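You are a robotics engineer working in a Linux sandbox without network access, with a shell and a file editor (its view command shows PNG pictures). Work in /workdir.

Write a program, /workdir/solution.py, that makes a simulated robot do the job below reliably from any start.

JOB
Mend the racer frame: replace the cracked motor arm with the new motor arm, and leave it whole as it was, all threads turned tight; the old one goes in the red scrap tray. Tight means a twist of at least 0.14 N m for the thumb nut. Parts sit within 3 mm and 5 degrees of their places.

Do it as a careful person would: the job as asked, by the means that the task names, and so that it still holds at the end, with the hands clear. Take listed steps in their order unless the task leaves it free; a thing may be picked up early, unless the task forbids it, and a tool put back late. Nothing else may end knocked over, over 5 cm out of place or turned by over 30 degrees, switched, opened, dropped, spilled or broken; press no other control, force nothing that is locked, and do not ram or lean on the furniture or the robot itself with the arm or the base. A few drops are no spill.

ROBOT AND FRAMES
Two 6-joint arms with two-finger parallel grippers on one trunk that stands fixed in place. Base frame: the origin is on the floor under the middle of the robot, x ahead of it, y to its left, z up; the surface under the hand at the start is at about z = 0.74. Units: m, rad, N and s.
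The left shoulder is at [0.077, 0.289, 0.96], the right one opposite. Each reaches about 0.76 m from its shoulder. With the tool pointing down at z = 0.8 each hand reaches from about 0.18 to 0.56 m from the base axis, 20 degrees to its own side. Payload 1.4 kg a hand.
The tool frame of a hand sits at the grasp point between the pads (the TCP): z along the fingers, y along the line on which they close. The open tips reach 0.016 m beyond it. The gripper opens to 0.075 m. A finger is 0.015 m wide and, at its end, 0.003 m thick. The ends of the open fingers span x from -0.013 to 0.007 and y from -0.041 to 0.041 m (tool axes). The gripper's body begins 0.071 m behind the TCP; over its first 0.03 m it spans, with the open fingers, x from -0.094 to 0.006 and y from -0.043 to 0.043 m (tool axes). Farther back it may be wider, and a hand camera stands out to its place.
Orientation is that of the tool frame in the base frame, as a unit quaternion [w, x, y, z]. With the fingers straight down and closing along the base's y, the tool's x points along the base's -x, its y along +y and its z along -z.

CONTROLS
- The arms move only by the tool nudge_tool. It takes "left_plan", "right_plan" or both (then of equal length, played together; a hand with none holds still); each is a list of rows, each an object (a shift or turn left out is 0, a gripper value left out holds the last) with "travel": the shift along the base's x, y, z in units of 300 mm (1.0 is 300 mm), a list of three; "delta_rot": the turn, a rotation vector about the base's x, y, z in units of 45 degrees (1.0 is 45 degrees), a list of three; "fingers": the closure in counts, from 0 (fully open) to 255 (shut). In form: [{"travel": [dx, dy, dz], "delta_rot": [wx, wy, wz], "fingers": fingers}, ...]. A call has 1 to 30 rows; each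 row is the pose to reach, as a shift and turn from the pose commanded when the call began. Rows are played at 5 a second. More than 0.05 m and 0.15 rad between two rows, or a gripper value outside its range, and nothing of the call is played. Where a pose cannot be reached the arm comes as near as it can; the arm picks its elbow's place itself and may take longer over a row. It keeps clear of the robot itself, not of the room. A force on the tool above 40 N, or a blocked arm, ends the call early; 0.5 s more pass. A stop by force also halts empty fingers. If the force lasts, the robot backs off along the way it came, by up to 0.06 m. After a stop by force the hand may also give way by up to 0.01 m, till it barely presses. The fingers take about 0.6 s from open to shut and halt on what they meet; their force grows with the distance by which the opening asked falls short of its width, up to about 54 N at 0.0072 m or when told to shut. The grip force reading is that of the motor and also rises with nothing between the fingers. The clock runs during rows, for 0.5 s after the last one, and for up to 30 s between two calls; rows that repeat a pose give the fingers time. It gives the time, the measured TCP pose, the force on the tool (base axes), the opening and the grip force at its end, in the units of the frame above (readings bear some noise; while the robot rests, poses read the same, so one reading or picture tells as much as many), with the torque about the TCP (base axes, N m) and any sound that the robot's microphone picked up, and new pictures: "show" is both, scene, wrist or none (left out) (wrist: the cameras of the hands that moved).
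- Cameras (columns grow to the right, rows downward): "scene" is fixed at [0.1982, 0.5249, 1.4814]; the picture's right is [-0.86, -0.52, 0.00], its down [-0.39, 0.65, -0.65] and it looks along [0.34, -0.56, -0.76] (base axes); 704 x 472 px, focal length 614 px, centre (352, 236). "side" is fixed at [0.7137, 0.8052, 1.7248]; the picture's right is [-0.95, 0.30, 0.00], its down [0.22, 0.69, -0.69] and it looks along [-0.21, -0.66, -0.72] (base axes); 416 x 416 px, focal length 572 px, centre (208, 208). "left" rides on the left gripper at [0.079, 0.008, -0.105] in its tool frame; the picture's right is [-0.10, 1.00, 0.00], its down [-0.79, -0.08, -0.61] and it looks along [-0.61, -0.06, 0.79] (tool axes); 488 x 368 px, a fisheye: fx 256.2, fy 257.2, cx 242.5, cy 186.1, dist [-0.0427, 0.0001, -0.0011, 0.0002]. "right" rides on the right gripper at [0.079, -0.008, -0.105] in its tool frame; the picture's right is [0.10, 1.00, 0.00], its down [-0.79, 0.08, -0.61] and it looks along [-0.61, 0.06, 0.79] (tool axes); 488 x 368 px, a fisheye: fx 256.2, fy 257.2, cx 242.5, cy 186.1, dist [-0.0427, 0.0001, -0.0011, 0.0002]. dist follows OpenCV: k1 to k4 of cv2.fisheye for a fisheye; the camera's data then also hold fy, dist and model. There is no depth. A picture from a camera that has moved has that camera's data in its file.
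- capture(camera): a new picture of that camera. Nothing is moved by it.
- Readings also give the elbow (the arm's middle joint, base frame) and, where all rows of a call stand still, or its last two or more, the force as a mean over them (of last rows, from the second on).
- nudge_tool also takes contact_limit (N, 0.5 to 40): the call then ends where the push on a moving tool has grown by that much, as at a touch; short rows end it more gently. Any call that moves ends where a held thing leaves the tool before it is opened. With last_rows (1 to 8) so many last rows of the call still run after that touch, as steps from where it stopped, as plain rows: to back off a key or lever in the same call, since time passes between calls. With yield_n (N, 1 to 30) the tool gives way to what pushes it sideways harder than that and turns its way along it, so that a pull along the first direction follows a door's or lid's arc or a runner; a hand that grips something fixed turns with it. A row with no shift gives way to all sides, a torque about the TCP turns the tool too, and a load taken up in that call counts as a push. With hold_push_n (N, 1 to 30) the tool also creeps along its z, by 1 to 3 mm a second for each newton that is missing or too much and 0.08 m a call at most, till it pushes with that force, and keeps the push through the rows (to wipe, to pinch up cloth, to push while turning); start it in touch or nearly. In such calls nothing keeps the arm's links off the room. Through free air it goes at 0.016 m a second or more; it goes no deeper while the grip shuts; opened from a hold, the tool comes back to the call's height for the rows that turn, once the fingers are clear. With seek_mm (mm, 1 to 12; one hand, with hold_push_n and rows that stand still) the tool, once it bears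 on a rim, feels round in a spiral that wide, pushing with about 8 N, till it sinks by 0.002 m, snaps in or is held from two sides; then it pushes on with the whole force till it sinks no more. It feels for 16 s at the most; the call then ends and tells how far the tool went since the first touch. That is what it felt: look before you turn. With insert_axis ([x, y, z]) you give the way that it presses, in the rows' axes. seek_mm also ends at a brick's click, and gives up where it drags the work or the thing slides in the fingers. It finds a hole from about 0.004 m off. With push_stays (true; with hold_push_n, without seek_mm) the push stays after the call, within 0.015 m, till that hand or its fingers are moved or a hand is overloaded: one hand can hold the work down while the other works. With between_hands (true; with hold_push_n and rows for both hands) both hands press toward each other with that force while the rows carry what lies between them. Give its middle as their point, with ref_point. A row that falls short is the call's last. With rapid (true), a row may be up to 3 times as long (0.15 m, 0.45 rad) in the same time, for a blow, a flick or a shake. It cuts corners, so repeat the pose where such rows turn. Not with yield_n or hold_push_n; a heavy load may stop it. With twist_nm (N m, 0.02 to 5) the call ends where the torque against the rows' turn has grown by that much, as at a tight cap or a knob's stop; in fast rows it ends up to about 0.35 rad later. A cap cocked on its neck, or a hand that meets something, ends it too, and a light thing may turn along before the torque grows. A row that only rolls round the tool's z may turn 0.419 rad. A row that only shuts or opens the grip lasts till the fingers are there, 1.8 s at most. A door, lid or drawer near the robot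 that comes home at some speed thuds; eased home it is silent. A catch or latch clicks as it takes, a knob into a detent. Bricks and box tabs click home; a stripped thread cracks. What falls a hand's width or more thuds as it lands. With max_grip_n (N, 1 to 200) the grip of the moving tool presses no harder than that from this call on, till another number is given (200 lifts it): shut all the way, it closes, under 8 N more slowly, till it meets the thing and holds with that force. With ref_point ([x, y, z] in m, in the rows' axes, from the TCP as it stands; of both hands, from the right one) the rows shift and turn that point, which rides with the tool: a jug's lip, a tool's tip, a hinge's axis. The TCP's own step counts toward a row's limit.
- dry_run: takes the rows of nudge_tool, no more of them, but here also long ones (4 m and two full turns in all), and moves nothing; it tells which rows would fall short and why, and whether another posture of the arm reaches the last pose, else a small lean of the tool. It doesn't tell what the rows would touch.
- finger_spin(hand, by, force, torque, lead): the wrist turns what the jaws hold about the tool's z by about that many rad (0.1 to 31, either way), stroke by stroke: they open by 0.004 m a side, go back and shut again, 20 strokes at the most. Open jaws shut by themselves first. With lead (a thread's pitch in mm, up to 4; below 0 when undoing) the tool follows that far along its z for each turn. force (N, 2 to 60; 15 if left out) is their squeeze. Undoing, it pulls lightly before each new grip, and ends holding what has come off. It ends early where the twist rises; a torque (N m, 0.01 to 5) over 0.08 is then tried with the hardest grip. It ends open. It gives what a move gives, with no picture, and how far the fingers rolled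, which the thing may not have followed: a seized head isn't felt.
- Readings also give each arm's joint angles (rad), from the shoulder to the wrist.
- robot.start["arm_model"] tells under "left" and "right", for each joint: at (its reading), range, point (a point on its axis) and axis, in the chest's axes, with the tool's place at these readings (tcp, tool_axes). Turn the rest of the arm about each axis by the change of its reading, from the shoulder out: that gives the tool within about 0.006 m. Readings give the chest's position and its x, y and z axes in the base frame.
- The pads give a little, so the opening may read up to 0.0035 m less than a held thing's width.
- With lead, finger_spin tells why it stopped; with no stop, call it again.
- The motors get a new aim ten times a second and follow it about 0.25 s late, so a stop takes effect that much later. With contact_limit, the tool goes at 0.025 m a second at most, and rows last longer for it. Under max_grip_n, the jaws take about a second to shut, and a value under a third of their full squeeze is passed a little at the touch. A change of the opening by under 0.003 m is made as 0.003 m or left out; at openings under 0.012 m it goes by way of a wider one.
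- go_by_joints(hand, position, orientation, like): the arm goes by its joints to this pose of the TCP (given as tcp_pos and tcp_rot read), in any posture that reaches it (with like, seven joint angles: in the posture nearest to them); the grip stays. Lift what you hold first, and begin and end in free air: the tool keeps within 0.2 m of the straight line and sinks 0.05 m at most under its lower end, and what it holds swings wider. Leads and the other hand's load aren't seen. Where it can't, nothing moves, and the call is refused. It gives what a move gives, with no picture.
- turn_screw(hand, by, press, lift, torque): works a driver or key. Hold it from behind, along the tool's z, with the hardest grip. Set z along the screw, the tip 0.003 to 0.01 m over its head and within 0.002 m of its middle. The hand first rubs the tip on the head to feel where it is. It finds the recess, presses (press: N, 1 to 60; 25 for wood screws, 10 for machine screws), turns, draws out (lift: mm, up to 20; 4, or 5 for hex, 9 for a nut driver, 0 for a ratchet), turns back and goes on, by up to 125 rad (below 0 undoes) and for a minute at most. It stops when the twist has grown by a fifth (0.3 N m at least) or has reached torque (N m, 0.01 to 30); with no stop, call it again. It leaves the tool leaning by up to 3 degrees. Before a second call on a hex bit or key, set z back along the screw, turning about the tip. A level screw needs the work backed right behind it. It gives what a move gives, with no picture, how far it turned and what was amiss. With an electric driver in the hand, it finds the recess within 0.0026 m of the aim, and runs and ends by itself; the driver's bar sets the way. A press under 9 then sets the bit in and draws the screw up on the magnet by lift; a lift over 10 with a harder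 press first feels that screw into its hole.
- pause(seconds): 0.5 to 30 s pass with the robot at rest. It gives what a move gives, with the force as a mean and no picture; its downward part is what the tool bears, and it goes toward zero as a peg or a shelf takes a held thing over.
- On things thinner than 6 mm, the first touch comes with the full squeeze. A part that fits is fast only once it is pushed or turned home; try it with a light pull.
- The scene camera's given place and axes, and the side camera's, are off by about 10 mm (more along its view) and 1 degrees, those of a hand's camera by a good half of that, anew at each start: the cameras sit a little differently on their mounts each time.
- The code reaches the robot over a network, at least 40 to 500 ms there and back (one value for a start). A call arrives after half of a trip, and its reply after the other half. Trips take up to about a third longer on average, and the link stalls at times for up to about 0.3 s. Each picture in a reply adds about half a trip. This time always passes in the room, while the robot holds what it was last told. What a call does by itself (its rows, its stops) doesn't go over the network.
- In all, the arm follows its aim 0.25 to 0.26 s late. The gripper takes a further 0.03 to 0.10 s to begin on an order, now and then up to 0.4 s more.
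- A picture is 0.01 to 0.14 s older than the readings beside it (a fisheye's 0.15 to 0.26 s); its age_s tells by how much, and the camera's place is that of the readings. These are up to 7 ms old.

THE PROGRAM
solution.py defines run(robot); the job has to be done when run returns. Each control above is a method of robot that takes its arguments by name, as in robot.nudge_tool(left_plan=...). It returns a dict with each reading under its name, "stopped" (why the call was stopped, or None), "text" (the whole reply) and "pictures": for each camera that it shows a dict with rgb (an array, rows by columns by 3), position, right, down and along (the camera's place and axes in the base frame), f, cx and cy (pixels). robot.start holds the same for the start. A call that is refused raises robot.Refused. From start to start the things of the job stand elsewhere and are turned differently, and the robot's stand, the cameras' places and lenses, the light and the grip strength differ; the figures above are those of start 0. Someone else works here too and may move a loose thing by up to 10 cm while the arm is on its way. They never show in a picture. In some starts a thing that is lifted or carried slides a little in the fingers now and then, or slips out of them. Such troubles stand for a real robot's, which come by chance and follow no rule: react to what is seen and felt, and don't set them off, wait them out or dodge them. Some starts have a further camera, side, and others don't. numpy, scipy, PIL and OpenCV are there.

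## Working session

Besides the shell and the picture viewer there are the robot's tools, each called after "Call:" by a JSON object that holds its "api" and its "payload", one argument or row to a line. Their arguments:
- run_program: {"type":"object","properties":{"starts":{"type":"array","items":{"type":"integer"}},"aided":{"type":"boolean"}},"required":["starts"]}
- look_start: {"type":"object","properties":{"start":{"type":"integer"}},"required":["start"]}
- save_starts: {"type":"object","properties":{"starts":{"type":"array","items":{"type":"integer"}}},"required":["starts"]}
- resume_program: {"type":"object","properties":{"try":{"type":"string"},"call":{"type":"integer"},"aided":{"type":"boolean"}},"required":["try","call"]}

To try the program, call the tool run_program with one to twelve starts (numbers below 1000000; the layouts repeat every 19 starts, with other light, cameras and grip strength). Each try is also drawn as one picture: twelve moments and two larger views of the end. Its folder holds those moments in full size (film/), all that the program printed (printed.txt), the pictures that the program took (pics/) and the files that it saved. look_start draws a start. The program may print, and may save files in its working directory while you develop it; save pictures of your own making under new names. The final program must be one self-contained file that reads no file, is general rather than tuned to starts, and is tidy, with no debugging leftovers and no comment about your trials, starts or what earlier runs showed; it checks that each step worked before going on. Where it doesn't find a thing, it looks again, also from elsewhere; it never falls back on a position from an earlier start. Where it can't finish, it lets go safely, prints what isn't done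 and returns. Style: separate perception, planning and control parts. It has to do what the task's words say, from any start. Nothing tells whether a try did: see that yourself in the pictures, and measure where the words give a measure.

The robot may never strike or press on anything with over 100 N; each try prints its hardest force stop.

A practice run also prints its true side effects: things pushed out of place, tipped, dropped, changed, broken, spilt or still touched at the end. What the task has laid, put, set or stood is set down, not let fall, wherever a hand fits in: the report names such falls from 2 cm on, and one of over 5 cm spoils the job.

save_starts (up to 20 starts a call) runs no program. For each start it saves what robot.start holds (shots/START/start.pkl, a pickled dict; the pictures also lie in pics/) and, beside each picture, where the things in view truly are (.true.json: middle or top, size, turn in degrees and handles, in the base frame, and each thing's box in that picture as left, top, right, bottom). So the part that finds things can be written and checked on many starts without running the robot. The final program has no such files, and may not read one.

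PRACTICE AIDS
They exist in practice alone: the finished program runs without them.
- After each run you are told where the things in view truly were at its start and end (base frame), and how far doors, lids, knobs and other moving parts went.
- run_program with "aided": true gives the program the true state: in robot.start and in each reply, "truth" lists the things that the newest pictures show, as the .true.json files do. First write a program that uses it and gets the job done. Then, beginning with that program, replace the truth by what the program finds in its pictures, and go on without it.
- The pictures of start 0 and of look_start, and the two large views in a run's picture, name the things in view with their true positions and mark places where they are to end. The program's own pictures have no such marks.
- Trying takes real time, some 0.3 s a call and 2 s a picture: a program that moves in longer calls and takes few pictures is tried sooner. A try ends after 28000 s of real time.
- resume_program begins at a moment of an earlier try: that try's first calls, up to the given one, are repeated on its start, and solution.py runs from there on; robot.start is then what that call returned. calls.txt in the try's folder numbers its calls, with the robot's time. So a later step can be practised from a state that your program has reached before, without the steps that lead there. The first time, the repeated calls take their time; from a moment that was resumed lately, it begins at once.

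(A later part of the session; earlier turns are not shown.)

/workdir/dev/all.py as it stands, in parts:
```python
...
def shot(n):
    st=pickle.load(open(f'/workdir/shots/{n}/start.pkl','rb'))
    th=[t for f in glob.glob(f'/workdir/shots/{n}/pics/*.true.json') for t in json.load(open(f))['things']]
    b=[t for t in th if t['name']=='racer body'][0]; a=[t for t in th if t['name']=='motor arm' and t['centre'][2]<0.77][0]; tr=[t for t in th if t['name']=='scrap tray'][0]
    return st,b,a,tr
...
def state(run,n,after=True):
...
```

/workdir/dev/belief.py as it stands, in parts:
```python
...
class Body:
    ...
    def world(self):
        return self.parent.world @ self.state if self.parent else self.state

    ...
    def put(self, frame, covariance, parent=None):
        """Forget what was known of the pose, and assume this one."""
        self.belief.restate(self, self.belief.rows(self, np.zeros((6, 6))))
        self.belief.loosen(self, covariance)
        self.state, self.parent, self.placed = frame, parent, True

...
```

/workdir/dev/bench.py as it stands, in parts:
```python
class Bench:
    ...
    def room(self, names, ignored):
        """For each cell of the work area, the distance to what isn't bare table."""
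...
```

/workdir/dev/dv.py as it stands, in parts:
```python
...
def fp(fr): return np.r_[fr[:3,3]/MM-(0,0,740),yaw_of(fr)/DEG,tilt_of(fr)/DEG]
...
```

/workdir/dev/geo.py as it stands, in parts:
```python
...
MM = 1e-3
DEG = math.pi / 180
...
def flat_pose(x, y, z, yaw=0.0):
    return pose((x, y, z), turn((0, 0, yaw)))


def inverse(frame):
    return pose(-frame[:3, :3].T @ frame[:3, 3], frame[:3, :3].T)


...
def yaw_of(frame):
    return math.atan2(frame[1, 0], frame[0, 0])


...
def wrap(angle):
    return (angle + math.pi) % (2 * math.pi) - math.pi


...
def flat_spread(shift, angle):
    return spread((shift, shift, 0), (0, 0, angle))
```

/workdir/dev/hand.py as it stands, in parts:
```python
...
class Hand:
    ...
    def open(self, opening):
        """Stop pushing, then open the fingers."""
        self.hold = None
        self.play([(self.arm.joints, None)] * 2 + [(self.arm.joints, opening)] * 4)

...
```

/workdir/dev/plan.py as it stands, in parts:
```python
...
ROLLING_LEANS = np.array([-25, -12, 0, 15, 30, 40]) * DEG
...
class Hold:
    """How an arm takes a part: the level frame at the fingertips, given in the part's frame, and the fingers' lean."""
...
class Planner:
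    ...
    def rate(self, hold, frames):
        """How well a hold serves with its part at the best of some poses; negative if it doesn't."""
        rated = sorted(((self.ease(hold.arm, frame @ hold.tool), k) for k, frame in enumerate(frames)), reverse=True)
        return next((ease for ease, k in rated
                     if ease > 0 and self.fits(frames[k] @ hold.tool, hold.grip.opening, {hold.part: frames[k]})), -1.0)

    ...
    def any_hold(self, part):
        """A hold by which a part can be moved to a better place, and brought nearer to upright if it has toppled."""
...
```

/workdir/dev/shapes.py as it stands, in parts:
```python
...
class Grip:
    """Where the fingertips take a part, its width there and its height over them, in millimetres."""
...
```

View /workdir/v/s.png

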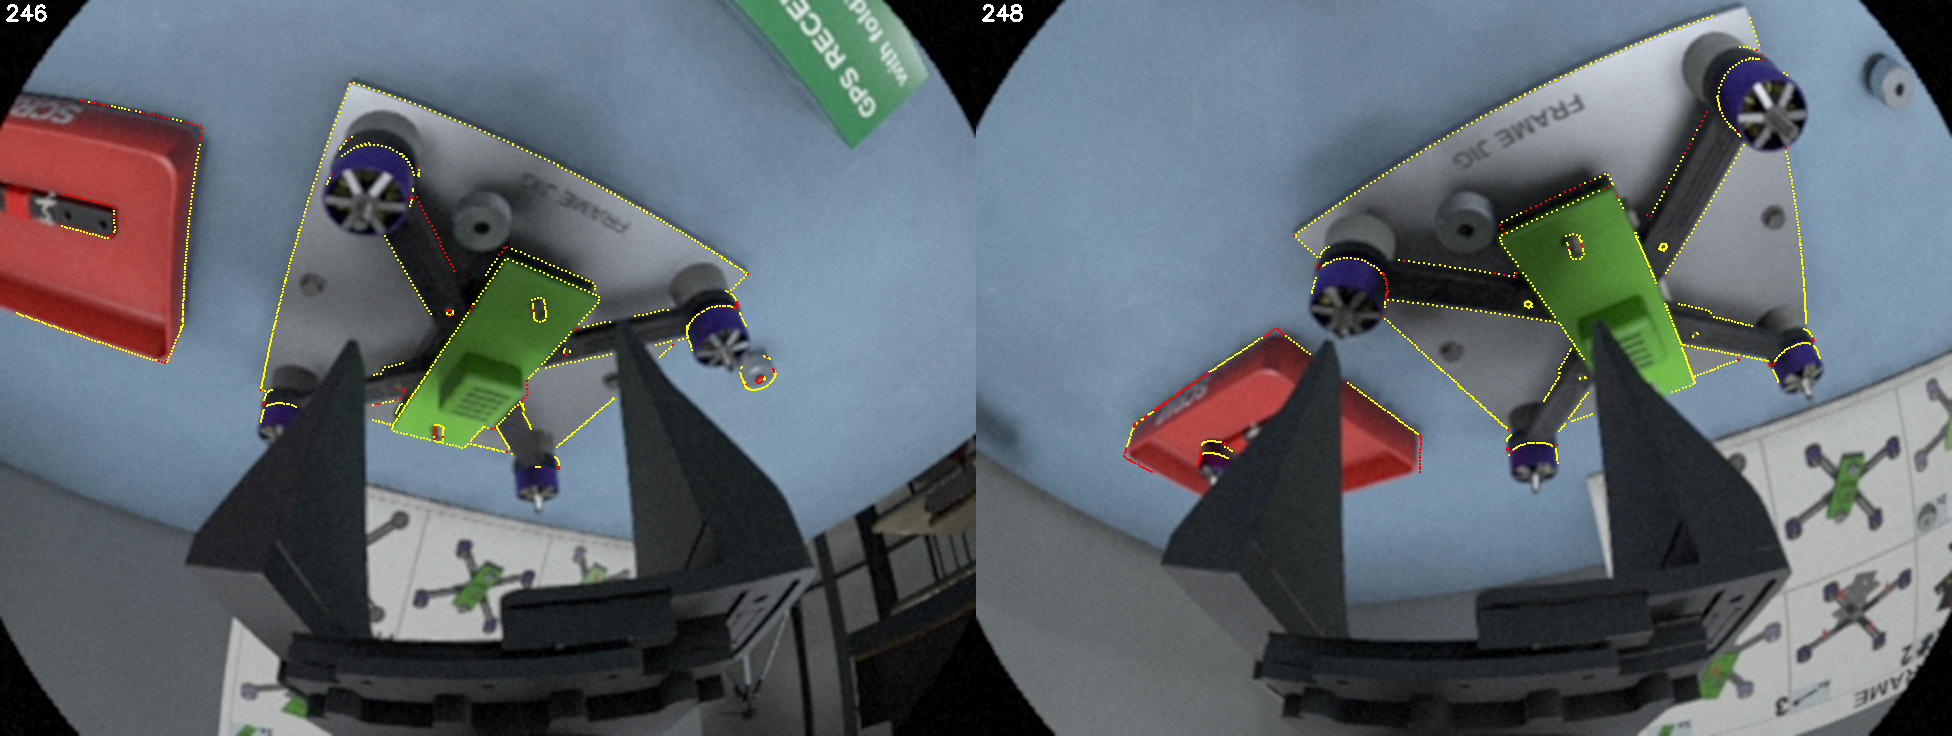

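```bash
cd /workdir/dev; export OMP_NUM_THREADS=1 OPENBLAS_NUM_THREADS=1; grep -n "def relief" -A28 lying.py; cat > t82.py <<'E'
exec(open('/workdir/dev/all.py').read())
rep,B,name,t,re,truth=state('031_start172',248)
H=rep.handler; P=H.planner
for n in B.nuts: print(n.placed,fp(n.world),n.parent, n.toppled, n.askew)
print(fp(B.body.world))
nut=B.nuts[0]
P.room=B.room(B.views,nut)
for gap in (9,6,4,3):
  for z in (4,7,10):
    ok=[]
    for arm in B.arms.values():
      for lean in ROLLING_LEANS:
        for h in np.arange(-180,180,15)*DEG:
            hold=Hold(arm,nut,flat_pose(0,0,z*MM,h),lean,Grip((0,0,z),21,12,gap))
            if P.rate(hold,[nut.world])>0: ok.append((arm.side[0],round(lean/DEG),round(wrap(h+yaw_of(nut.world))/DEG)))
    print(gap,z,ok)
print([ (t['name'],t['centre']) for t in truth if 'nut' in t['name']])
E
python3 t82.py
```

```text
68:def relief(things, spots, moved=None):
69-    """The height over the table of the topmost thing at each spot; some things may be taken as moved to other poses."""
70-    eye = np.array([*spots.reshape(-1, 2).mean(0), TABLE_HEIGHT + 20])
71-    rays = unit(np.pad(spots.reshape(-1, 2) - eye[:2], ((0, 0), (0, 1)), constant_values=-20))
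72-    frames = [pose(-eye) @ (moved or {}).get(thing, thing.world) for thing in things]
73-    depth = first_hits([thing.shape for thing in things], frames, rays)[0]
74-    return (20 + depth * rays[:, 2]).reshape(spots.shape[:-1])
75-
76-
77-class Hunt:
78-    """The search for a part, however it lies, in several glimpses of one region."""
79-
80-    def __init__(self, kind, glimpses, middle, floors, things):
81-        self.kind, self.fall, self.glimpses = kind, kind.fall, glimpses
82-        self.core, self.small = metres(kind.fall.core), kind is NUT
83-        self.corners = np.vstack([solid.corners[::2] if len(solid.corners) > 8 else solid.points[::3]
84-                                  for solid in kind.fall.shape if len(solid.points)])
85-        self.middle, self.random = middle[:2], np.random.default_rng(0)
86-        cells = lattice(*[np.arange(-RELIEF_CELLS, RELIEF_CELLS + 1)] * 2)
87-        self.reliefs = [relief(group, self.middle + cells * CELL) for group in (floors, things)]
88-
89-    def heights(self, points):
90-        """How high points lie over the floor under them, and over the topmost thing there."""
91-        cells = np.clip(np.round((points[..., :2] - self.middle) / CELL).astype(int), -RELIEF_CELLS, RELIEF_CELLS)
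92-        i, j = np.moveaxis(cells + RELIEF_CELLS, -1, 0)
93-        return [points[..., 2] - TABLE_HEIGHT - heights[i, j] for heights in self.reliefs]
94-
95-    def oddness(self, trials):
96-        """How much speaks against poses: that the part is sunk into something, floats, or perches on something."""
False [416.5 141.8  98.9   4.7   0.2] None False False
True [423.6 312.6   0.  -90.2   0. ] None False False
[472.9 146.1   0.   -0.6   0. ]
9 4 [('l', -25, -145), ('l', -25, -130), ('l', -25, -115), ('l', -25, -100), ('l', -25, -85), ('l', -25, 35), ('l', -25, 50), ('l', -25, 65), ('l', -25, 80), ('l', -25, 95), ('l', -12, -145), ('l', -12, -130), ('l', -12, -115), ('l', -12, -100), ('l', -12, -85), ('l', -12, -70), ('l', -12, -55), ('l', -12, -40), ('l', -12, -25), ('l', -12, -10), ('l', -12, 5), ('l', -12, 20), ('l', -12, 35), ('l', -12, 50), ('l', -12, 65), ('l', -12, 80), ('l', -12, 95), ('l', 0, -130), ('l', 0, -115), ('l', 0, -100), ('l', 0, -85), ('l', 0, -70), ('l', 0, -55), ('l', 0, -40), ('l', 0, -25), ('l', 0, -10), ('l', 0, 5), ('l', 0, 20), ('l', 0, 35), ('l', 0, 50), ('l', 0, 65), ('l', 0, 80), ('l', 0, 95), ('l', 15, -130), ('l', 15, -115), ('l', 15, -100), ('l', 15, -85), ('l', 15, -70), ('l', 15, -55), ('l', 15, -40), ('l', 15, -25), ('l', 15, -10), ('l', 15, 5), ('l', 15, 20), ('l', 15, 35), ('l', 15, 50), ('l', 15, 65), ('l', 15, 80), ('l', 30, -115), ('l', 30, -100), ('l', 30, -85), ('l', 30, -70), ('l', 30, -55), ('l', 30, -40), ('l', 30, -25), ('l', 30, -10), ('l', 30, 5), ('l', 30, 20), ('l', 30, 35), ('l', 30, 50), ('l', 30, 65), ('l', 30, 80), ('l', 40, -115), ('l', 40, -100), ('l', 40, -85), ('l', 40, -70), ('l', 40, -55), ('l', 40, -40), ('l', 40, -25), ('l', 40, -10), ('l', 40, 5), ('l', 40, 20), ('l', 40, 35), ('l', 40, 50), ('l', 40, 65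), ('r', -25, -70), ('r', 30, 20), ('r', 30, 35), ('r', 30, 50), ('r', 30, 65), ('r', 30, 80), ('r', 40, 5), ('r', 40, 20), ('r', 40, 35), ('r', 40, 50), ('r', 40, 65), ('r', 40, 80), ('r', 40, 95)]
9 7 [('l', -25, -145), ('l', -25, -130), ('l', -25, -115), ('l', -25, -100), ('l', -25, -85), ('l', -25, 35), ('l', -25, 50), ('l', -25, 65), ('l', -25, 80), ('l', -25, 95), ('l', -12, -145), ('l', -12, -130), ('l', -12, -115), ('l', -12, -100), ('l', -12, -85), ('l', -12, -70), ('l', -12, -55), ('l', -12, -40), ('l', -12, -25), ('l', -12, -10), ('l', -12, 5), ('l', -12, 20), ('l', -12, 35), ('l', -12, 50), ('l', -12, 65), ('l', -12, 80), ('l', -12, 95), ('l', 0, -130), ('l', 0, -115), ('l', 0, -100), ('l', 0, -85), ('l', 0, -70), ('l', 0, -55), ('l', 0, -40), ('l', 0, -25), ('l', 0, -10), ('l', 0, 5), ('l', 0, 20), ('l', 0, 35), ('l', 0, 50), ('l', 0, 65), ('l', 0, 80), ('l', 0, 95), ('l', 15, -130), ('l', 15, -115), ('l', 15, -100), ('l', 15, -85), ('l', 15, -70), ('l', 15, -55), ('l', 15, -40), ('l', 15, -25), ('l', 15, -10), ('l', 15, 5), ('l', 15, 20), ('l', 15, 35), ('l', 15, 50), ('l', 15, 65), ('l', 15, 80), ('l', 30, -115), ('l', 30, -100), ('l', 30, -85), ('l', 30, -70), ('l', 30, -55), ('l', 30, -40), ('l', 30, -25), ('l', 30, -10), ('l', 30, 5), ('l', 30, 20), ('l', 30, 35), ('l', 30, 50), ('l', 30, 65), ('l', 30, 80), ('l', 40, -115), ('l', 40, -100), ('l', 40, -85), ('l', 40, -70), ('l', 40, -55), ('l', 40, -40), ('l', 40, -25), ('l', 40, -10), ('l', 40, 5), ('l', 40, 20), ('l', 40, 35), ('l', 40, 50), ('l', 40, 65), ('r', -25, -70), ('r', 30, 20), ('r', 30, 35), ('r', 30, 50), ('r', 30, 65), ('r', 30, 80), ('r', 40, 5), ('r', 40, 20), ('r', 40, 35), ('r', 40, 50), ('r', 40, 65), ('r', 40, 80), ('r', 40, 95)]
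9 10 [('l', -25, -145), ('l', -25, -130), ('l', -25, -115), ('l', -25, -100), ('l', -25, -85), ('l', -25, 50), ('l', -25, 65), ('l', -25, 80), ('l', -25, 95), ('l', -12, -145), ('l', -12, -130), ('l', -12, -115), ('l', -12, -100), ('l', -12, -85), ('l', -12, -70), ('l', -12, -55), ('l', -12, -40), ('l', -12, -10), ('l', -12, 5), ('l', -12, 20), ('l', -12, 35), ('l', -12, 50), ('l', -12, 65), ('l', -12, 80), ('l', -12, 95), ('l', 0, -130), ('l', 0, -115), ('l', 0, -100), ('l', 0, -85), ('l', 0, -70), ('l', 0, -55), ('l', 0, -40), ('l', 0, -25), ('l', 0, -10), ('l', 0, 5), ('l', 0, 20), ('l', 0, 35), ('l', 0, 50), ('l', 0, 65), ('l', 0, 80), ('l', 0, 95), ('l', 15, -130), ('l', 15, -115), ('l', 15, -100), ('l', 15, -85), ('l', 15, -70), ('l', 15, -55), ('l', 15, -40), ('l', 15, -25), ('l', 15, -10), ('l', 15, 5), ('l', 15, 20), ('l', 15, 35), ('l', 15, 50), ('l', 15, 65), ('l', 15, 80), ('l', 30, -115), ('l', 30, -100), ('l', 30, -85), ('l', 30, -70), ('l', 30, -55), ('l', 30, -40), ('l', 30, -25), ('l', 30, -10), ('l', 30, 5), ('l', 30, 20), ('l', 30, 35), ('l', 30, 50), ('l', 30, 65), ('l', 30, 80), ('l', 40, -115), ('l', 40, -100), ('l', 40, -85), ('l', 40, -70), ('l', 40, -55), ('l', 40, -40), ('l', 40, -25), ('l', 40, -10), ('l', 40, 5), ('l', 40, 20), ('l', 40, 35), ('l', 40, 50), ('l', 40, 65), ('r', -25, -70), ('r', 30, 20), ('r', 30, 35), ('r', 30, 50), ('r', 30, 65), ('r', 30, 80), ('r', 40, 5), ('r', 40, 20), ('r', 40, 35), ('r', 40, 50), ('r', 40, 65), ('r', 40, 80), ('r', 40, 95)]
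6 4 [('l', -25, -145), ('l', -25, -130), ('l', -25, -115), ('l', -25, -100), ('l', -25, -85), ('l', -25, 35), ('l', -25, 50), ('l', -25, 65), ('l', -25, 80), ('l', -25, 95), ('l', -12, -145), ('l', -12, -130), ('l', -12, -115), ('l', -12, -100), ('l', -12, -85), ('l', -12, -70), ('l', -12, -55), ('l', -12, -40), ('l', -12, -25), ('l', -12, -10), ('l', -12, 5), ('l', -12, 20), ('l', -12, 35), ('l', -12, 50), ('l', -12, 65), ('l', -12, 80), ('l', -12, 95), ('l', 0, -130), ('l', 0, -115), ('l', 0, -100), ('l', 0, -85), ('l', 0, -70), ('l', 0, -55), ('l', 0, -40), ('l', 0, -25), ('l', 0, -10), ('l', 0, 5), ('l', 0, 20), ('l', 0, 35), ('l', 0, 50), ('l', 0, 65), ('l', 0, 80), ('l', 0, 95), ('l', 15, -130), ('l', 15, -115), ('l', 15, -100), ('l', 15, -85), ('l', 15, -70), ('l', 15, -55), ('l', 15, -40), ('l', 15, -25), ('l', 15, -10), ('l', 15, 5), ('l', 15, 20), ('l', 15, 35), ('l', 15, 50), ('l', 15, 65), ('l', 15, 80), ('l', 30, -115), ('l', 30, -100), ('l', 30, -85), ('l', 30, -70), ('l', 30, -55), ('l', 30, -40), ('l', 30, -25), ('l', 30, -10), ('l', 30, 5), ('l', 30, 20), ('l', 30, 35), ('l', 30, 50), ('l', 30, 65), ('l', 30, 80), ('l', 40, -115), ('l', 40, -100), ('l', 40, -85), ('l', 40, -70), ('l', 40, -55), ('l', 40, -40), ('l', 40, -25), ('l', 40, -10), ('l', 40, 5), ('l', 40, 20), ('l', 40, 35), ('l', 40, 50), ('l', 40, 65), ('r', -25, -70), ('r', 30, 20), ('r', 30, 35), ('r', 30, 50), ('r', 30, 65), ('r', 30, 80), ('r', 40, 5), ('r', 40, 20), ('r', 40, 35), ('r', 40, 50), ('r', 40, 65), ('r', 40, 80), ('r', 40, 95)]
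6 7 [('l', -25, -145), ('l', -25, -130), ('l', -25, -115), ('l', -25, -100), ('l', -25, -85), ('l', -25, 35), ('l', -25, 50), ('l', -25, 65), ('l', -25, 80), ('l', -25, 95), ('l', -12, -145), ('l', -12, -130), ('l', -12, -115), ('l', -12, -100), ('l', -12, -85), ('l', -12, -70), ('l', -12, -55), ('l', -12, -40), ('l', -12, -25), ('l', -12, -10), ('l', -12, 5), ('l', -12, 20), ('l', -12, 35), ('l', -12, 50), ('l', -12, 65), ('l', -12, 80), ('l', -12, 95), ('l', 0, -130), ('l', 0, -115), ('l', 0, -100), ('l', 0, -85), ('l', 0, -70), ('l', 0, -55), ('l', 0, -40), ('l', 0, -25), ('l', 0, -10), ('l', 0, 5), ('l', 0, 20), ('l', 0, 35), ('l', 0, 50), ('l', 0, 65), ('l', 0, 80), ('l', 0, 95), ('l', 15, -130), ('l', 15, -115), ('l', 15, -100), ('l', 15, -85), ('l', 15, -70), ('l', 15, -55), ('l', 15, -40), ('l', 15, -25), ('l', 15, -10), ('l', 15, 5), ('l', 15, 20), ('l', 15, 35), ('l', 15, 50), ('l', 15, 65), ('l', 15, 80), ('l', 30, -115), ('l', 30, -100), ('l', 30, -85), ('l', 30, -70), ('l', 30, -55), ('l', 30, -40), ('l', 30, -25), ('l', 30, -10), ('l', 30, 5), ('l', 30, 20), ('l', 30, 35), ('l', 30, 50), ('l', 30, 65), ('l', 30, 80), ('l', 40, -115), ('l', 40, -100), ('l', 40, -85), ('l', 40, -70), ('l', 40, -55), ('l', 40, -40), ('l', 40, -25), ('l', 40, -10), ('l', 40, 5), ('l', 40, 20), ('l', 40, 35), ('l', 40, 50), ('l', 40, 65), ('r', -25, -70), ('r', 30, 20), ('r', 30, 35), ('r', 30, 50), ('r', 30, 65), ('r', 30, 80), ('r', 40, 5), ('r', 40, 20), ('r', 40, 35), ('r', 40, 50), ('r', 40, 65), ('r', 40, 80), ('r', 40, 95)]
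6 10 [('l', -25, -145), ('l', -25, -130), ('l', -25, -115), ('l', -25, -100), ('l', -25, -85), ('l', -25, 50), ('l', -25, 65), ('l', -25, 80), ('l', -25, 95), ('l', -12, -145), ('l', -12, -130), ('l', -12, -115), ('l', -12, -100), ('l', -12, -85), ('l', -12, -70), ('l', -12, -55), ('l', -12, -40), ('l', -12, -10), ('l', -12, 5), ('l', -12, 20), ('l', -12, 35), ('l', -12, 50), ('l', -12, 65), ('l', -12, 80), ('l', -12, 95), ('l', 0, -130), ('l', 0, -115), ('l', 0, -100), ('l', 0, -85), ('l', 0, -70), ('l', 0, -55), ('l', 0, -40), ('l', 0, -25), ('l', 0, -10), ('l', 0, 5), ('l', 0, 20), ('l', 0, 35), ('l', 0, 50), ('l', 0, 65), ('l', 0, 80), ('l', 0, 95), ('l', 15, -130), ('l', 15, -115), ('l', 15, -100), ('l', 15, -85), ('l', 15, -70), ('l', 15, -55), ('l', 15, -40), ('l', 15, -25), ('l', 15, -10), ('l', 15, 5), ('l', 15, 20), ('l', 15, 35), ('l', 15, 50), ('l', 15, 65), ('l', 15, 80), ('l', 30, -115), ('l', 30, -100), ('l', 30, -85), ('l', 30, -70), ('l', 30, -55), ('l', 30, -40), ('l', 30, -25), ('l', 30, -10), ('l', 30, 5), ('l', 30, 20), ('l', 30, 35), ('l', 30, 50), ('l', 30, 65), ('l', 30, 80), ('l', 40, -115), ('l', 40, -100), ('l', 40, -85), ('l', 40, -70), ('l', 40, -55), ('l', 40, -40), ('l', 40, -25), ('l', 40, -10), ('l', 40, 5), ('l', 40, 20), ('l', 40, 35), ('l', 40, 50), ('l', 40, 65), ('r', -25, -70), ('r', 30, 20), ('r', 30, 35), ('r', 30, 50), ('r', 30, 65), ('r', 30, 80), ('r', 40, 5), ('r', 40, 20), ('r', 40, 35), ('r', 40, 50), ('r', 40, 65), ('r', 40, 80), ('r', 40, 95)]
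4 4 [('l', -25, -145), ('l', -25, -130), ('l', -25, -115), ('l', -25, -100), ('l', -25, -85), ('l', -25, 35), ('l', -25, 50), ('l', -25, 65), ('l', -25, 80), ('l', -25, 95), ('l', -12, -145), ('l', -12, -130), ('l', -12, -115), ('l', -12, -100), ('l', -12, -85), ('l', -12, -70), ('l', -12, -55), ('l', -12, -40), ('l', -12, -25), ('l', -12, -10), ('l', -12, 5), ('l', -12, 20), ('l', -12, 35), ('l', -12, 50), ('l', -12, 65), ('l', -12, 80), ('l', -12, 95), ('l', 0, -130), ('l', 0, -115), ('l', 0, -100), ('l', 0, -85), ('l', 0, -70), ('l', 0, -55), ('l', 0, -40), ('l', 0, -25), ('l', 0, -10), ('l', 0, 5), ('l', 0, 20), ('l', 0, 35), ('l', 0, 50), ('l', 0, 65), ('l', 0, 80), ('l', 0, 95), ('l', 15, -130), ('l', 15, -115), ('l', 15, -100), ('l', 15, -85), ('l', 15, -70), ('l', 15, -55), ('l', 15, -40), ('l', 15, -25), ('l', 15, -10), ('l', 15, 5), ('l', 15, 20), ('l', 15, 35), ('l', 15, 50), ('l', 15, 65), ('l', 15, 80), ('l', 30, -115), ('l', 30, -100), ('l', 30, -85), ('l', 30, -70), ('l', 30, -55), ('l', 30, -40), ('l', 30, -25), ('l', 30, -10), ('l', 30, 5), ('l', 30, 20), ('l', 30, 35), ('l', 30, 50), ('l', 30, 65), ('l', 30, 80), ('l', 40, -115), ('l', 40, -100), ('l', 40, -85), ('l', 40, -70), ('l', 40, -55), ('l', 40, -40), ('l', 40, -25), ('l', 40, -10), ('l', 40, 5), ('l', 40, 20), ('l', 40, 35), ('l', 40, 50), ('l', 40, 65), ('r', -25, -70), ('r', 30, 20), ('r', 30, 35), ('r', 30, 50), ('r', 30, 65), ('r', 30, 80), ('r', 40, 5), ('r', 40, 20), ('r', 40, 35), ('r', 40, 50), ('r', 40, 65), ('r', 40, 80), ('r', 40, 95)]
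4 7 [('l', -25, -145), ('l', -25, -130), ('l', -25, -115), ('l', -25, -100), ('l', -25, -85), ('l', -25, 35), ('l', -25, 50), ('l', -25, 65), ('l', -25, 80), ('l', -25, 95), ('l', -12, -145), ('l', -12, -130), ('l', -12, -115), ('l', -12, -100), ('l', -12, -85), ('l', -12, -70), ('l', -12, -55), ('l', -12, -40), ('l', -12, -25), ('l', -12, -10), ('l', -12, 5), ('l', -12, 20), ('l', -12, 35), ('l', -12, 50), ('l', -12, 65), ('l', -12, 80), ('l', -12, 95), ('l', 0, -130), ('l', 0, -115), ('l', 0, -100), ('l', 0, -85), ('l', 0, -70), ('l', 0, -55), ('l', 0, -40), ('l', 0, -25), ('l', 0, -10), ('l', 0, 5), ('l', 0, 20), ('l', 0, 35), ('l', 0, 50), ('l', 0, 65), ('l', 0, 80), ('l', 0, 95), ('l', 15, -130), ('l', 15, -115), ('l', 15, -100), ('l', 15, -85), ('l', 15, -70), ('l', 15, -55), ('l', 15, -40), ('l', 15, -25), ('l', 15, -10), ('l', 15, 5), ('l', 15, 20), ('l', 15, 35), ('l', 15, 50), ('l', 15, 65), ('l', 15, 80), ('l', 30, -115), ('l', 30, -100), ('l', 30, -85), ('l', 30, -70), ('l', 30, -55), ('l', 30, -40), ('l', 30, -25), ('l', 30, -10), ('l', 30, 5), ('l', 30, 20), ('l', 30, 35), ('l', 30, 50), ('l', 30, 65), ('l', 30, 80), ('l', 40, -115), ('l', 40, -100), ('l', 40, -85), ('l', 40, -70), ('l', 40, -55), ('l', 40, -40), ('l', 40, -25), ('l', 40, -10), ('l', 40, 5), ('l', 40, 20), ('l', 40, 35), ('l', 40, 50), ('l', 40, 65), ('r', -25, -70), ('r', 30, 20), ('r', 30, 35), ('r', 30, 50), ('r', 30, 65), ('r', 30, 80), ('r', 40, 5), ('r', 40, 20), ('r', 40, 35), ('r', 40, 50), ('r', 40, 65), ('r', 40, 80), ('r', 40, 95)]
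4 10 [('l', -25, -145), ('l', -25, -130), ('l', -25, -115), ('l', -25, -100), ('l', -25, -85), ('l', -25, 50), ('l', -25, 65), ('l', -25, 80), ('l', -25, 95), ('l', -12, -145), ('l', -12, -130), ('l', -12, -115), ('l', -12, -100), ('l', -12, -85), ('l', -12, -70), ('l', -12, -55), ('l', -12, -40), ('l', -12, -10), ('l', -12, 5), ('l', -12, 20), ('l', -12, 35), ('l', -12, 50), ('l', -12, 65), ('l', -12, 80), ('l', -12, 95), ('l', 0, -130), ('l', 0, -115), ('l', 0, -100), ('l', 0, -85), ('l', 0, -70), ('l', 0, -55), ('l', 0, -40), ('l', 0, -25), ('l', 0, -10), ('l', 0, 5), ('l', 0, 20), ('l', 0, 35), ('l', 0, 50), ('l', 0, 65), ('l', 0, 80), ('l', 0, 95), ('l', 15, -130), ('l', 15, -115), ('l', 15, -100), ('l', 15, -85), ('l', 15, -70), ('l', 15, -55), ('l', 15, -40), ('l', 15, -25), ('l', 15, -10), ('l', 15, 5), ('l', 15, 20), ('l', 15, 35), ('l', 15, 50), ('l', 15, 65), ('l', 15, 80), ('l', 30, -115), ('l', 30, -100), ('l', 30, -85), ('l', 30, -70), ('l', 30, -55), ('l', 30, -40), ('l', 30, -25), ('l', 30, -10), ('l', 30, 5), ('l', 30, 20), ('l', 30, 35), ('l', 30, 50), ('l', 30, 65), ('l', 30, 80), ('l', 40, -115), ('l', 40, -100), ('l', 40, -85), ('l', 40, -70), ('l', 40, -55), ('l', 40, -40), ('l', 40, -25), ('l', 40, -10), ('l', 40, 5), ('l', 40, 20), ('l', 40, 35), ('l', 40, 50), ('l', 40, 65), ('r', -25, -70), ('r', 30, 20), ('r', 30, 35), ('r', 30, 50), ('r', 30, 65), ('r', 30, 80), ('r', 40, 5), ('r', 40, 20), ('r', 40, 35), ('r', 40, 50), ('r', 40, 65), ('r', 40, 80), ('r', 40, 95)]
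3 4 [('l', -25, -145), ('l', -25, -130), ('l', -25, -115), ('l', -25, -100), ('l', -25, -85), ('l', -25, 35), ('l', -25, 50), ('l', -25, 65), ('l', -25, 80), ('l', -25, 95), ('l', -12, -145), ('l', -12, -130), ('l', -12, -115), ('l', -12, -100), ('l', -12, -85), ('l', -12, -70), ('l', -12, -55), ('l', -12, -40), ('l', -12, -25), ('l', -12, -10), ('l', -12, 5), ('l', -12, 20), ('l', -12, 35), ('l', -12, 50), ('l', -12, 65), ('l', -12, 80), ('l', -12, 95), ('l', 0, -130), ('l', 0, -115), ('l', 0, -100), ('l', 0, -85), ('l', 0, -70), ('l', 0, -55), ('l', 0, -40), ('l', 0, -25), ('l', 0, -10), ('l', 0, 5), ('l', 0, 20), ('l', 0, 35), ('l', 0, 50), ('l', 0, 65), ('l', 0, 80), ('l', 0, 95), ('l', 15, -130), ('l', 15, -115), ('l', 15, -100), ('l', 15, -85), ('l', 15, -70), ('l', 15, -55), ('l', 15, -40), ('l', 15, -25), ('l', 15, -10), ('l', 15, 5), ('l', 15, 20), ('l', 15, 35), ('l', 15, 50), ('l', 15, 65), ('l', 15, 80), ('l', 30, -115), ('l', 30, -100), ('l', 30, -85), ('l', 30, -70), ('l', 30, -55), ('l', 30, -40), ('l', 30, -25), ('l', 30, -10), ('l', 30, 5), ('l', 30, 20), ('l', 30, 35), ('l', 30, 50), ('l', 30, 65), ('l', 30, 80), ('l', 40, -115), ('l', 40, -100), ('l', 40, -85), ('l', 40, -70), ('l', 40, -55), ('l', 40, -40), ('l', 40, -25), ('l', 40, -10), ('l', 40, 5), ('l', 40, 20), ('l', 40, 35), ('l', 40, 50), ('l', 40, 65), ('r', -25, -70), ('r', 30, 20), ('r', 30, 35), ('r', 30, 50), ('r', 30, 65), ('r', 30, 80), ('r', 40, 5), ('r', 40, 20), ('r', 40, 35), ('r', 40, 50), ('r', 40, 65), ('r', 40, 80), ('r', 40, 95)]
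3 7 [('l', -25, -145), ('l', -25, -130), ('l', -25, -115), ('l', -25, -100), ('l', -25, -85), ('l', -25, 35), ('l', -25, 50), ('l', -25, 65), ('l', -25, 80), ('l', -25, 95), ('l', -12, -145), ('l', -12, -130), ('l', -12, -115), ('l', -12, -100), ('l', -12, -85), ('l', -12, -70), ('l', -12, -55), ('l', -12, -40), ('l', -12, -25), ('l', -12, -10), ('l', -12, 5), ('l', -12, 20), ('l', -12, 35), ('l', -12, 50), ('l', -12, 65), ('l', -12, 80), ('l', -12, 95), ('l', 0, -130), ('l', 0, -115), ('l', 0, -100), ('l', 0, -85), ('l', 0, -70), ('l', 0, -55), ('l', 0, -40), ('l', 0, -25), ('l', 0, -10), ('l', 0, 5), ('l', 0, 20), ('l', 0, 35), ('l', 0, 50), ('l', 0, 65), ('l', 0, 80), ('l', 0, 95), ('l', 15, -130), ('l', 15, -115), ('l', 15, -100), ('l', 15, -85), ('l', 15, -70), ('l', 15, -55), ('l', 15, -40), ('l', 15, -25), ('l', 15, -10), ('l', 15, 5), ('l', 15, 20), ('l', 15, 35), ('l', 15, 50), ('l', 15, 65), ('l', 15, 80), ('l', 30, -115), ('l', 30, -100), ('l', 30, -85), ('l', 30, -70), ('l', 30, -55), ('l', 30, -40), ('l', 30, -25), ('l', 30, -10), ('l', 30, 5), ('l', 30, 20), ('l', 30, 35), ('l', 30, 50), ('l', 30, 65), ('l', 30, 80), ('l', 40, -115), ('l', 40, -100), ('l', 40, -85), ('l', 40, -70), ('l', 40, -55), ('l', 40, -40), ('l', 40, -25), ('l', 40, -10), ('l', 40, 5), ('l', 40, 20), ('l', 40, 35), ('l', 40, 50), ('l', 40, 65), ('r', -25, -70), ('r', 30, 20), ('r', 30, 35), ('r', 30, 50), ('r', 30, 65), ('r', 30, 80), ('r', 40, 5), ('r', 40, 20), ('r', 40, 35), ('r', 40, 50), ('r', 40, 65), ('r', 40, 80), ('r', 40, 95)]
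3 10 [('l', -25, -145), ('l', -25, -130), ('l', -25, -115), ('l', -25, -100), ('l', -25, -85), ('l', -25, 50), ('l', -25, 65), ('l', -25, 80), ('l', -25, 95), ('l', -12, -145), ('l', -12, -130), ('l', -12, -115), ('l', -12, -100), ('l', -12, -85), ('l', -12, -70), ('l', -12, -55), ('l', -12, -40), ('l', -12, -10), ('l', -12, 5), ('l', -12, 20), ('l', -12, 35), ('l', -12, 50), ('l', -12, 65), ('l', -12, 80), ('l', -12, 95), ('l', 0, -130), ('l', 0, -115), ('l', 0, -100), ('l', 0, -85), ('l', 0, -70), ('l', 0, -55), ('l', 0, -40), ('l', 0, -25), ('l', 0, -10), ('l', 0, 5), ('l', 0, 20), ('l', 0, 35), ('l', 0, 50), ('l', 0, 65), ('l', 0, 80), ('l', 0, 95), ('l', 15, -130), ('l', 15, -115), ('l', 15, -100), ('l', 15, -85), ('l', 15, -70), ('l', 15, -55), ('l', 15, -40), ('l', 15, -25), ('l', 15, -10), ('l', 15, 5), ('l', 15, 20), ('l', 15, 35), ('l', 15, 50), ('l', 15, 65), ('l', 15, 80), ('l', 30, -115), ('l', 30, -100), ('l', 30, -85), ('l', 30, -70), ('l', 30, -55), ('l', 30, -40), ('l', 30, -25), ('l', 30, -10), ('l', 30, 5), ('l', 30, 20), ('l', 30, 35), ('l', 30, 50), ('l', 30, 65), ('l', 30, 80), ('l', 40, -115), ('l', 40, -100), ('l', 40, -85), ('l', 40, -70), ('l', 40, -55), ('l', 40, -40), ('l', 40, -25), ('l', 40, -10), ('l', 40, 5), ('l', 40, 20), ('l', 40, 35), ('l', 40, 50), ('l', 40, 65), ('r', -25, -70), ('r', 30, 20), ('r', 30, 35), ('r', 30, 50), ('r', 30, 65), ('r', 30, 80), ('r', 40, 5), ('r', 40, 20), ('r', 40, 35), ('r', 40, 50), ('r', 40, 65), ('r', 40, 80), ('r', 40, 95)]
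[('thumb nut', [0.411, 0.116, 0.754]), ('thumb nut', [0.429, 0.313, 0.748])]
```

```bash
cd /workdir/dev; export OMP_NUM_THREADS=1 OPENBLAS_NUM_THREADS=1; cat > t82.py <<'E'
exec(open('/workdir/dev/all.py').read())
rep,B,name,t,re,truth=state('031_start172',248)
H=rep.handler; P=H.planner
nut=B.nuts[0]
tb=[t for t in truth if t['name']=='racer body'][0]
print(tb['centre'], fp(B.body.world))
off=B.body.world[:2,3]-np.array(tb['centre'][:2])
nut.put(flat_pose(0.411+off[0],0.116+off[1],0.746),flat_spread(1,1))
print(fp(inverse(B.body.world)@nut.world))
P.room=B.room(B.views,nut)
for gap in (9,6,4,3):
  for z in (4,7,10):
    ok=[]
    for arm in B.arms.values():
      for lean in ROLLING_LEANS:
        for h in np.arange(-180,180,15)*DEG:
            hold=Hold(arm,nut,flat_pose(0,0,z*MM,h),lean,Grip((0,0,z),21,12,gap))
            if P.rate(hold,[nut.world])>0: ok.append((arm.side[0],round(lean/DEG),round(wrap(h+yaw_of(nut.world))/DEG)))
    print(gap,z,len(ok),ok[:8])
h=P.any_hold(nut); print(h and (h.arm.side,h.lean/DEG,h.rolling))
E
python3 t82.py; sed -n 1,200p hand.py
```

```text
[0.48, 0.15, 0.763] [472.9 146.1   0.   -0.6   0. ]
[ -68.6  -34.8 -734.     0.6    0. ]
9 4 0 []
9 7 0 []
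9 10 0 []
6 4 0 []
6 7 0 []
6 10 0 []
4 4 0 []
4 7 0 []
4 10 0 []
3 4 0 []
3 7 0 []
3 10 0 []
None
# ======================================================================================================================
# Control
# ======================================================================================================================

PRESSING_FORCE = 4.5
# How far each joint's command must lead the joint before friction lets it follow, in rad.
DEAD_BAND = np.array([5, 15, 11, 12, 8, 7]) * 1e-3


class Setback(Exception):
    """Something went wrong that trying again may mend."""


def between(start, goal, step, angle=0.1):
    """Poses from one pose to another in steps that slow down at the end."""
    twist = twist_between(start, goal, start[:3, 3])
    count = max(1, math.ceil(max(np.linalg.norm(twist[:3]) / step, np.linalg.norm(twist[3:]) / angle)))
    shares = np.arange(1, count + 1) / count
    if count > 1:
        shares = np.r_[shares[:-1], 1 - 0.4 / count, 1 - 0.12 / count, 1]
    return [nudged(start, twist * share, start[:3, 3]) for share in shares]


class Hand:
    """Commands one arm, and keeps track of the pose that it was last told to take."""

    def __init__(self, robot, bench, side):
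        self.robot, self.bench, self.side, self.arm = robot, bench, side, bench.arms[side]
        self.reply, self.aim_joints, self.hold = robot.start, self.arm.joints, None
        self.resting = self.squeezing = False

    @property
    def pressing(self):
        """Whether the tool bears on something below it."""
        return self.reply[self.side + "_force"][2] > PRESSING_FORCE

    @property
    def empty(self):
        """Whether the fingers have lost what they held."""
        return self.arm.opening < 0.6 * self.hold.grip.width * MM or "left the tool" in self.reply["text"]

    def _plan(self, rows):
        """Rows of joint angles and openings as the robot takes them, with long ones cut in pieces."""
        tool_at, last, plan = self.arm.chain.tool_at, self.aim_joints, []
        for joints, opening in rows:
            twist = twist_between(tool_at(last), tool_at(joints), tool_at(last)[:3, 3])
            count = max(1, math.ceil(max(np.linalg.norm(twist[:3]) / 0.046, np.linalg.norm(twist[3:]) / 0.147)))
            plan += [(last + (joints - last) * k / count, opening) for k in range(1, count + 1)]
            last = joints
        return plan

    def _row(self, joints, opening):
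        aim = self.arm.chain.tool_at(self.aim_joints)
        twist = twist_between(aim, self.arm.chain.tool_at(joints), aim[:3, 3])
        row = {"travel": (twist[:3] / 0.3).tolist(), "delta_rot": (twist[3:] / (45 * DEG)).tolist()}
        if opening is not None:
            row["fingers"] = int(round(255 * (1 - min(1.0, opening / FULL_OPENING))))
        return row

    def play(self, rows, show="wrist", **options):
        """Command a list of (joint angles, opening or None) rows, and take a picture at the end."""
        self.resting = False
        while rows:
            rows = self._plan(rows)
            batch, rows = rows[:30], rows[30:]
            if batch[-1][1] is not None:
                self.squeezing = batch[-1][1] == 0
            self.reply = self.robot.nudge_tool(**{self.side + "_plan": [self._row(*row) for row in batch]},
                                               show="none" if rows else show, **options)
            self.arm.note(self.reply)
            cut_short = self.reply["stopped"] or "out of reach" in self.reply["text"]
            self.aim_joints = self.arm.joints if cut_short else batch[-1][0]
            if self.side in self.reply.get("pictures", {}):
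                self.bench.views[self.side] = View(self.reply["pictures"][self.side])
            if self.hold and self.empty:
                part, self.hold = self.hold.part, None
                part.lose()
                raise Setback(f"the {part.kind.name} slipped out of the fingers")
            if self.reply["stopped"]:
                raise Setback(f"the {self.side} arm was stopped: {self.reply['stopped']}")

    def wait(self):
        """Stand still for a moment, and take a new picture."""
        self.play([(self.aim_joints, None)] * 3)

    def rows_along(self, poses, opening=None):
        """Rows through true tool poses, each joint led by its dead band in the way it is going."""
        rows, last = [], self.arm.joints
        for goal in poses:
            joints = self.arm.joints_for(goal, last)[0]
            rows.append((self.arm.chain.within(joints + DEAD_BAND * np.clip((joints - last) / 0.002, -1, 1)), opening))
            last = joints
        return rows + rows[-1:]

    def glide(self, goal, step=0.01, opening=None):
        self.play(self.rows_along(between(self.arm.world, goal, step), opening))

    def bringing(self, frame):
        """The tool pose that brings the held part to a pose."""
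        return frame @ (self.hold.tool if self.hold.rolling else inverse(self.hold.part.state))

    def lowest(self, tool):
        """The height of the fingertips or of the lowest point of the load, at a tool pose."""
        points = [(0, 0, 0.016)]
        if self.hold:
            points += list(carry(self.hold.part.state, self.hold.part.corners()))
        return carry(tool, points)[:, 2].min()

    def above(self, tool):
        return raised(tool, max(0.0, TRAVEL_HEIGHT - self.lowest(tool)))

    def travel(self, goal, opening=None):
        """Go up to a safe height and across, the way the joints turn, to above a pose."""
        if self.squeezing and not self.hold:
            self.open(self.arm.opening + 15 * MM)
        start, end = self.above(self.arm.world), self.above(goal)
        first, last = self.arm.joints_for(start, self.arm.joints)[0], self.arm.joints_for(end)[0]
        count = math.ceil(np.abs(last - first).max() / 0.1) + 1
        shares = (1 - np.cos(np.arange(1, count) / count * math.pi)) / 4 + np.arange(1, count) / count / 2
        across = [self.above(self.arm.world_at(first + (last - first) * share)) for share in shares]
        rise = between(self.arm.world, start, 0.015)
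        rows = self.rows_along(rise + across + [end])
        self.play([(joints, opening if k >= len(rise) else None) for k, (joints, _) in enumerate(rows)])

    def steer(self, goal):
        """One small correction toward a pose: each joint is pushed on by what it still lacks."""
        miss = self.arm.joints_for(goal, self.arm.joints)[0] - self.arm.joints
        way = np.sign(miss) * (np.abs(miss) > 0.0008)
        lead = self.aim_joints - self.arm.joints
        lead = np.where(way, way * np.clip(way * lead, 0.25 * DEAD_BAND, 3 * DEAD_BAND), 0.8 * lead)
        self.play([(self.arm.chain.within(self.arm.joints + lead + 0.85 * miss), None)] * 2)

    def open(self, opening):
        """Stop pushing, then open the fingers."""
        self.hold = None
        self.play([(self.arm.joints, None)] * 2 + [(self.arm.joints, opening)] * 4)

    def shut(self, force):
        self.play([(self.aim_joints, 0.0)] * 7, max_grip_n=force)
```

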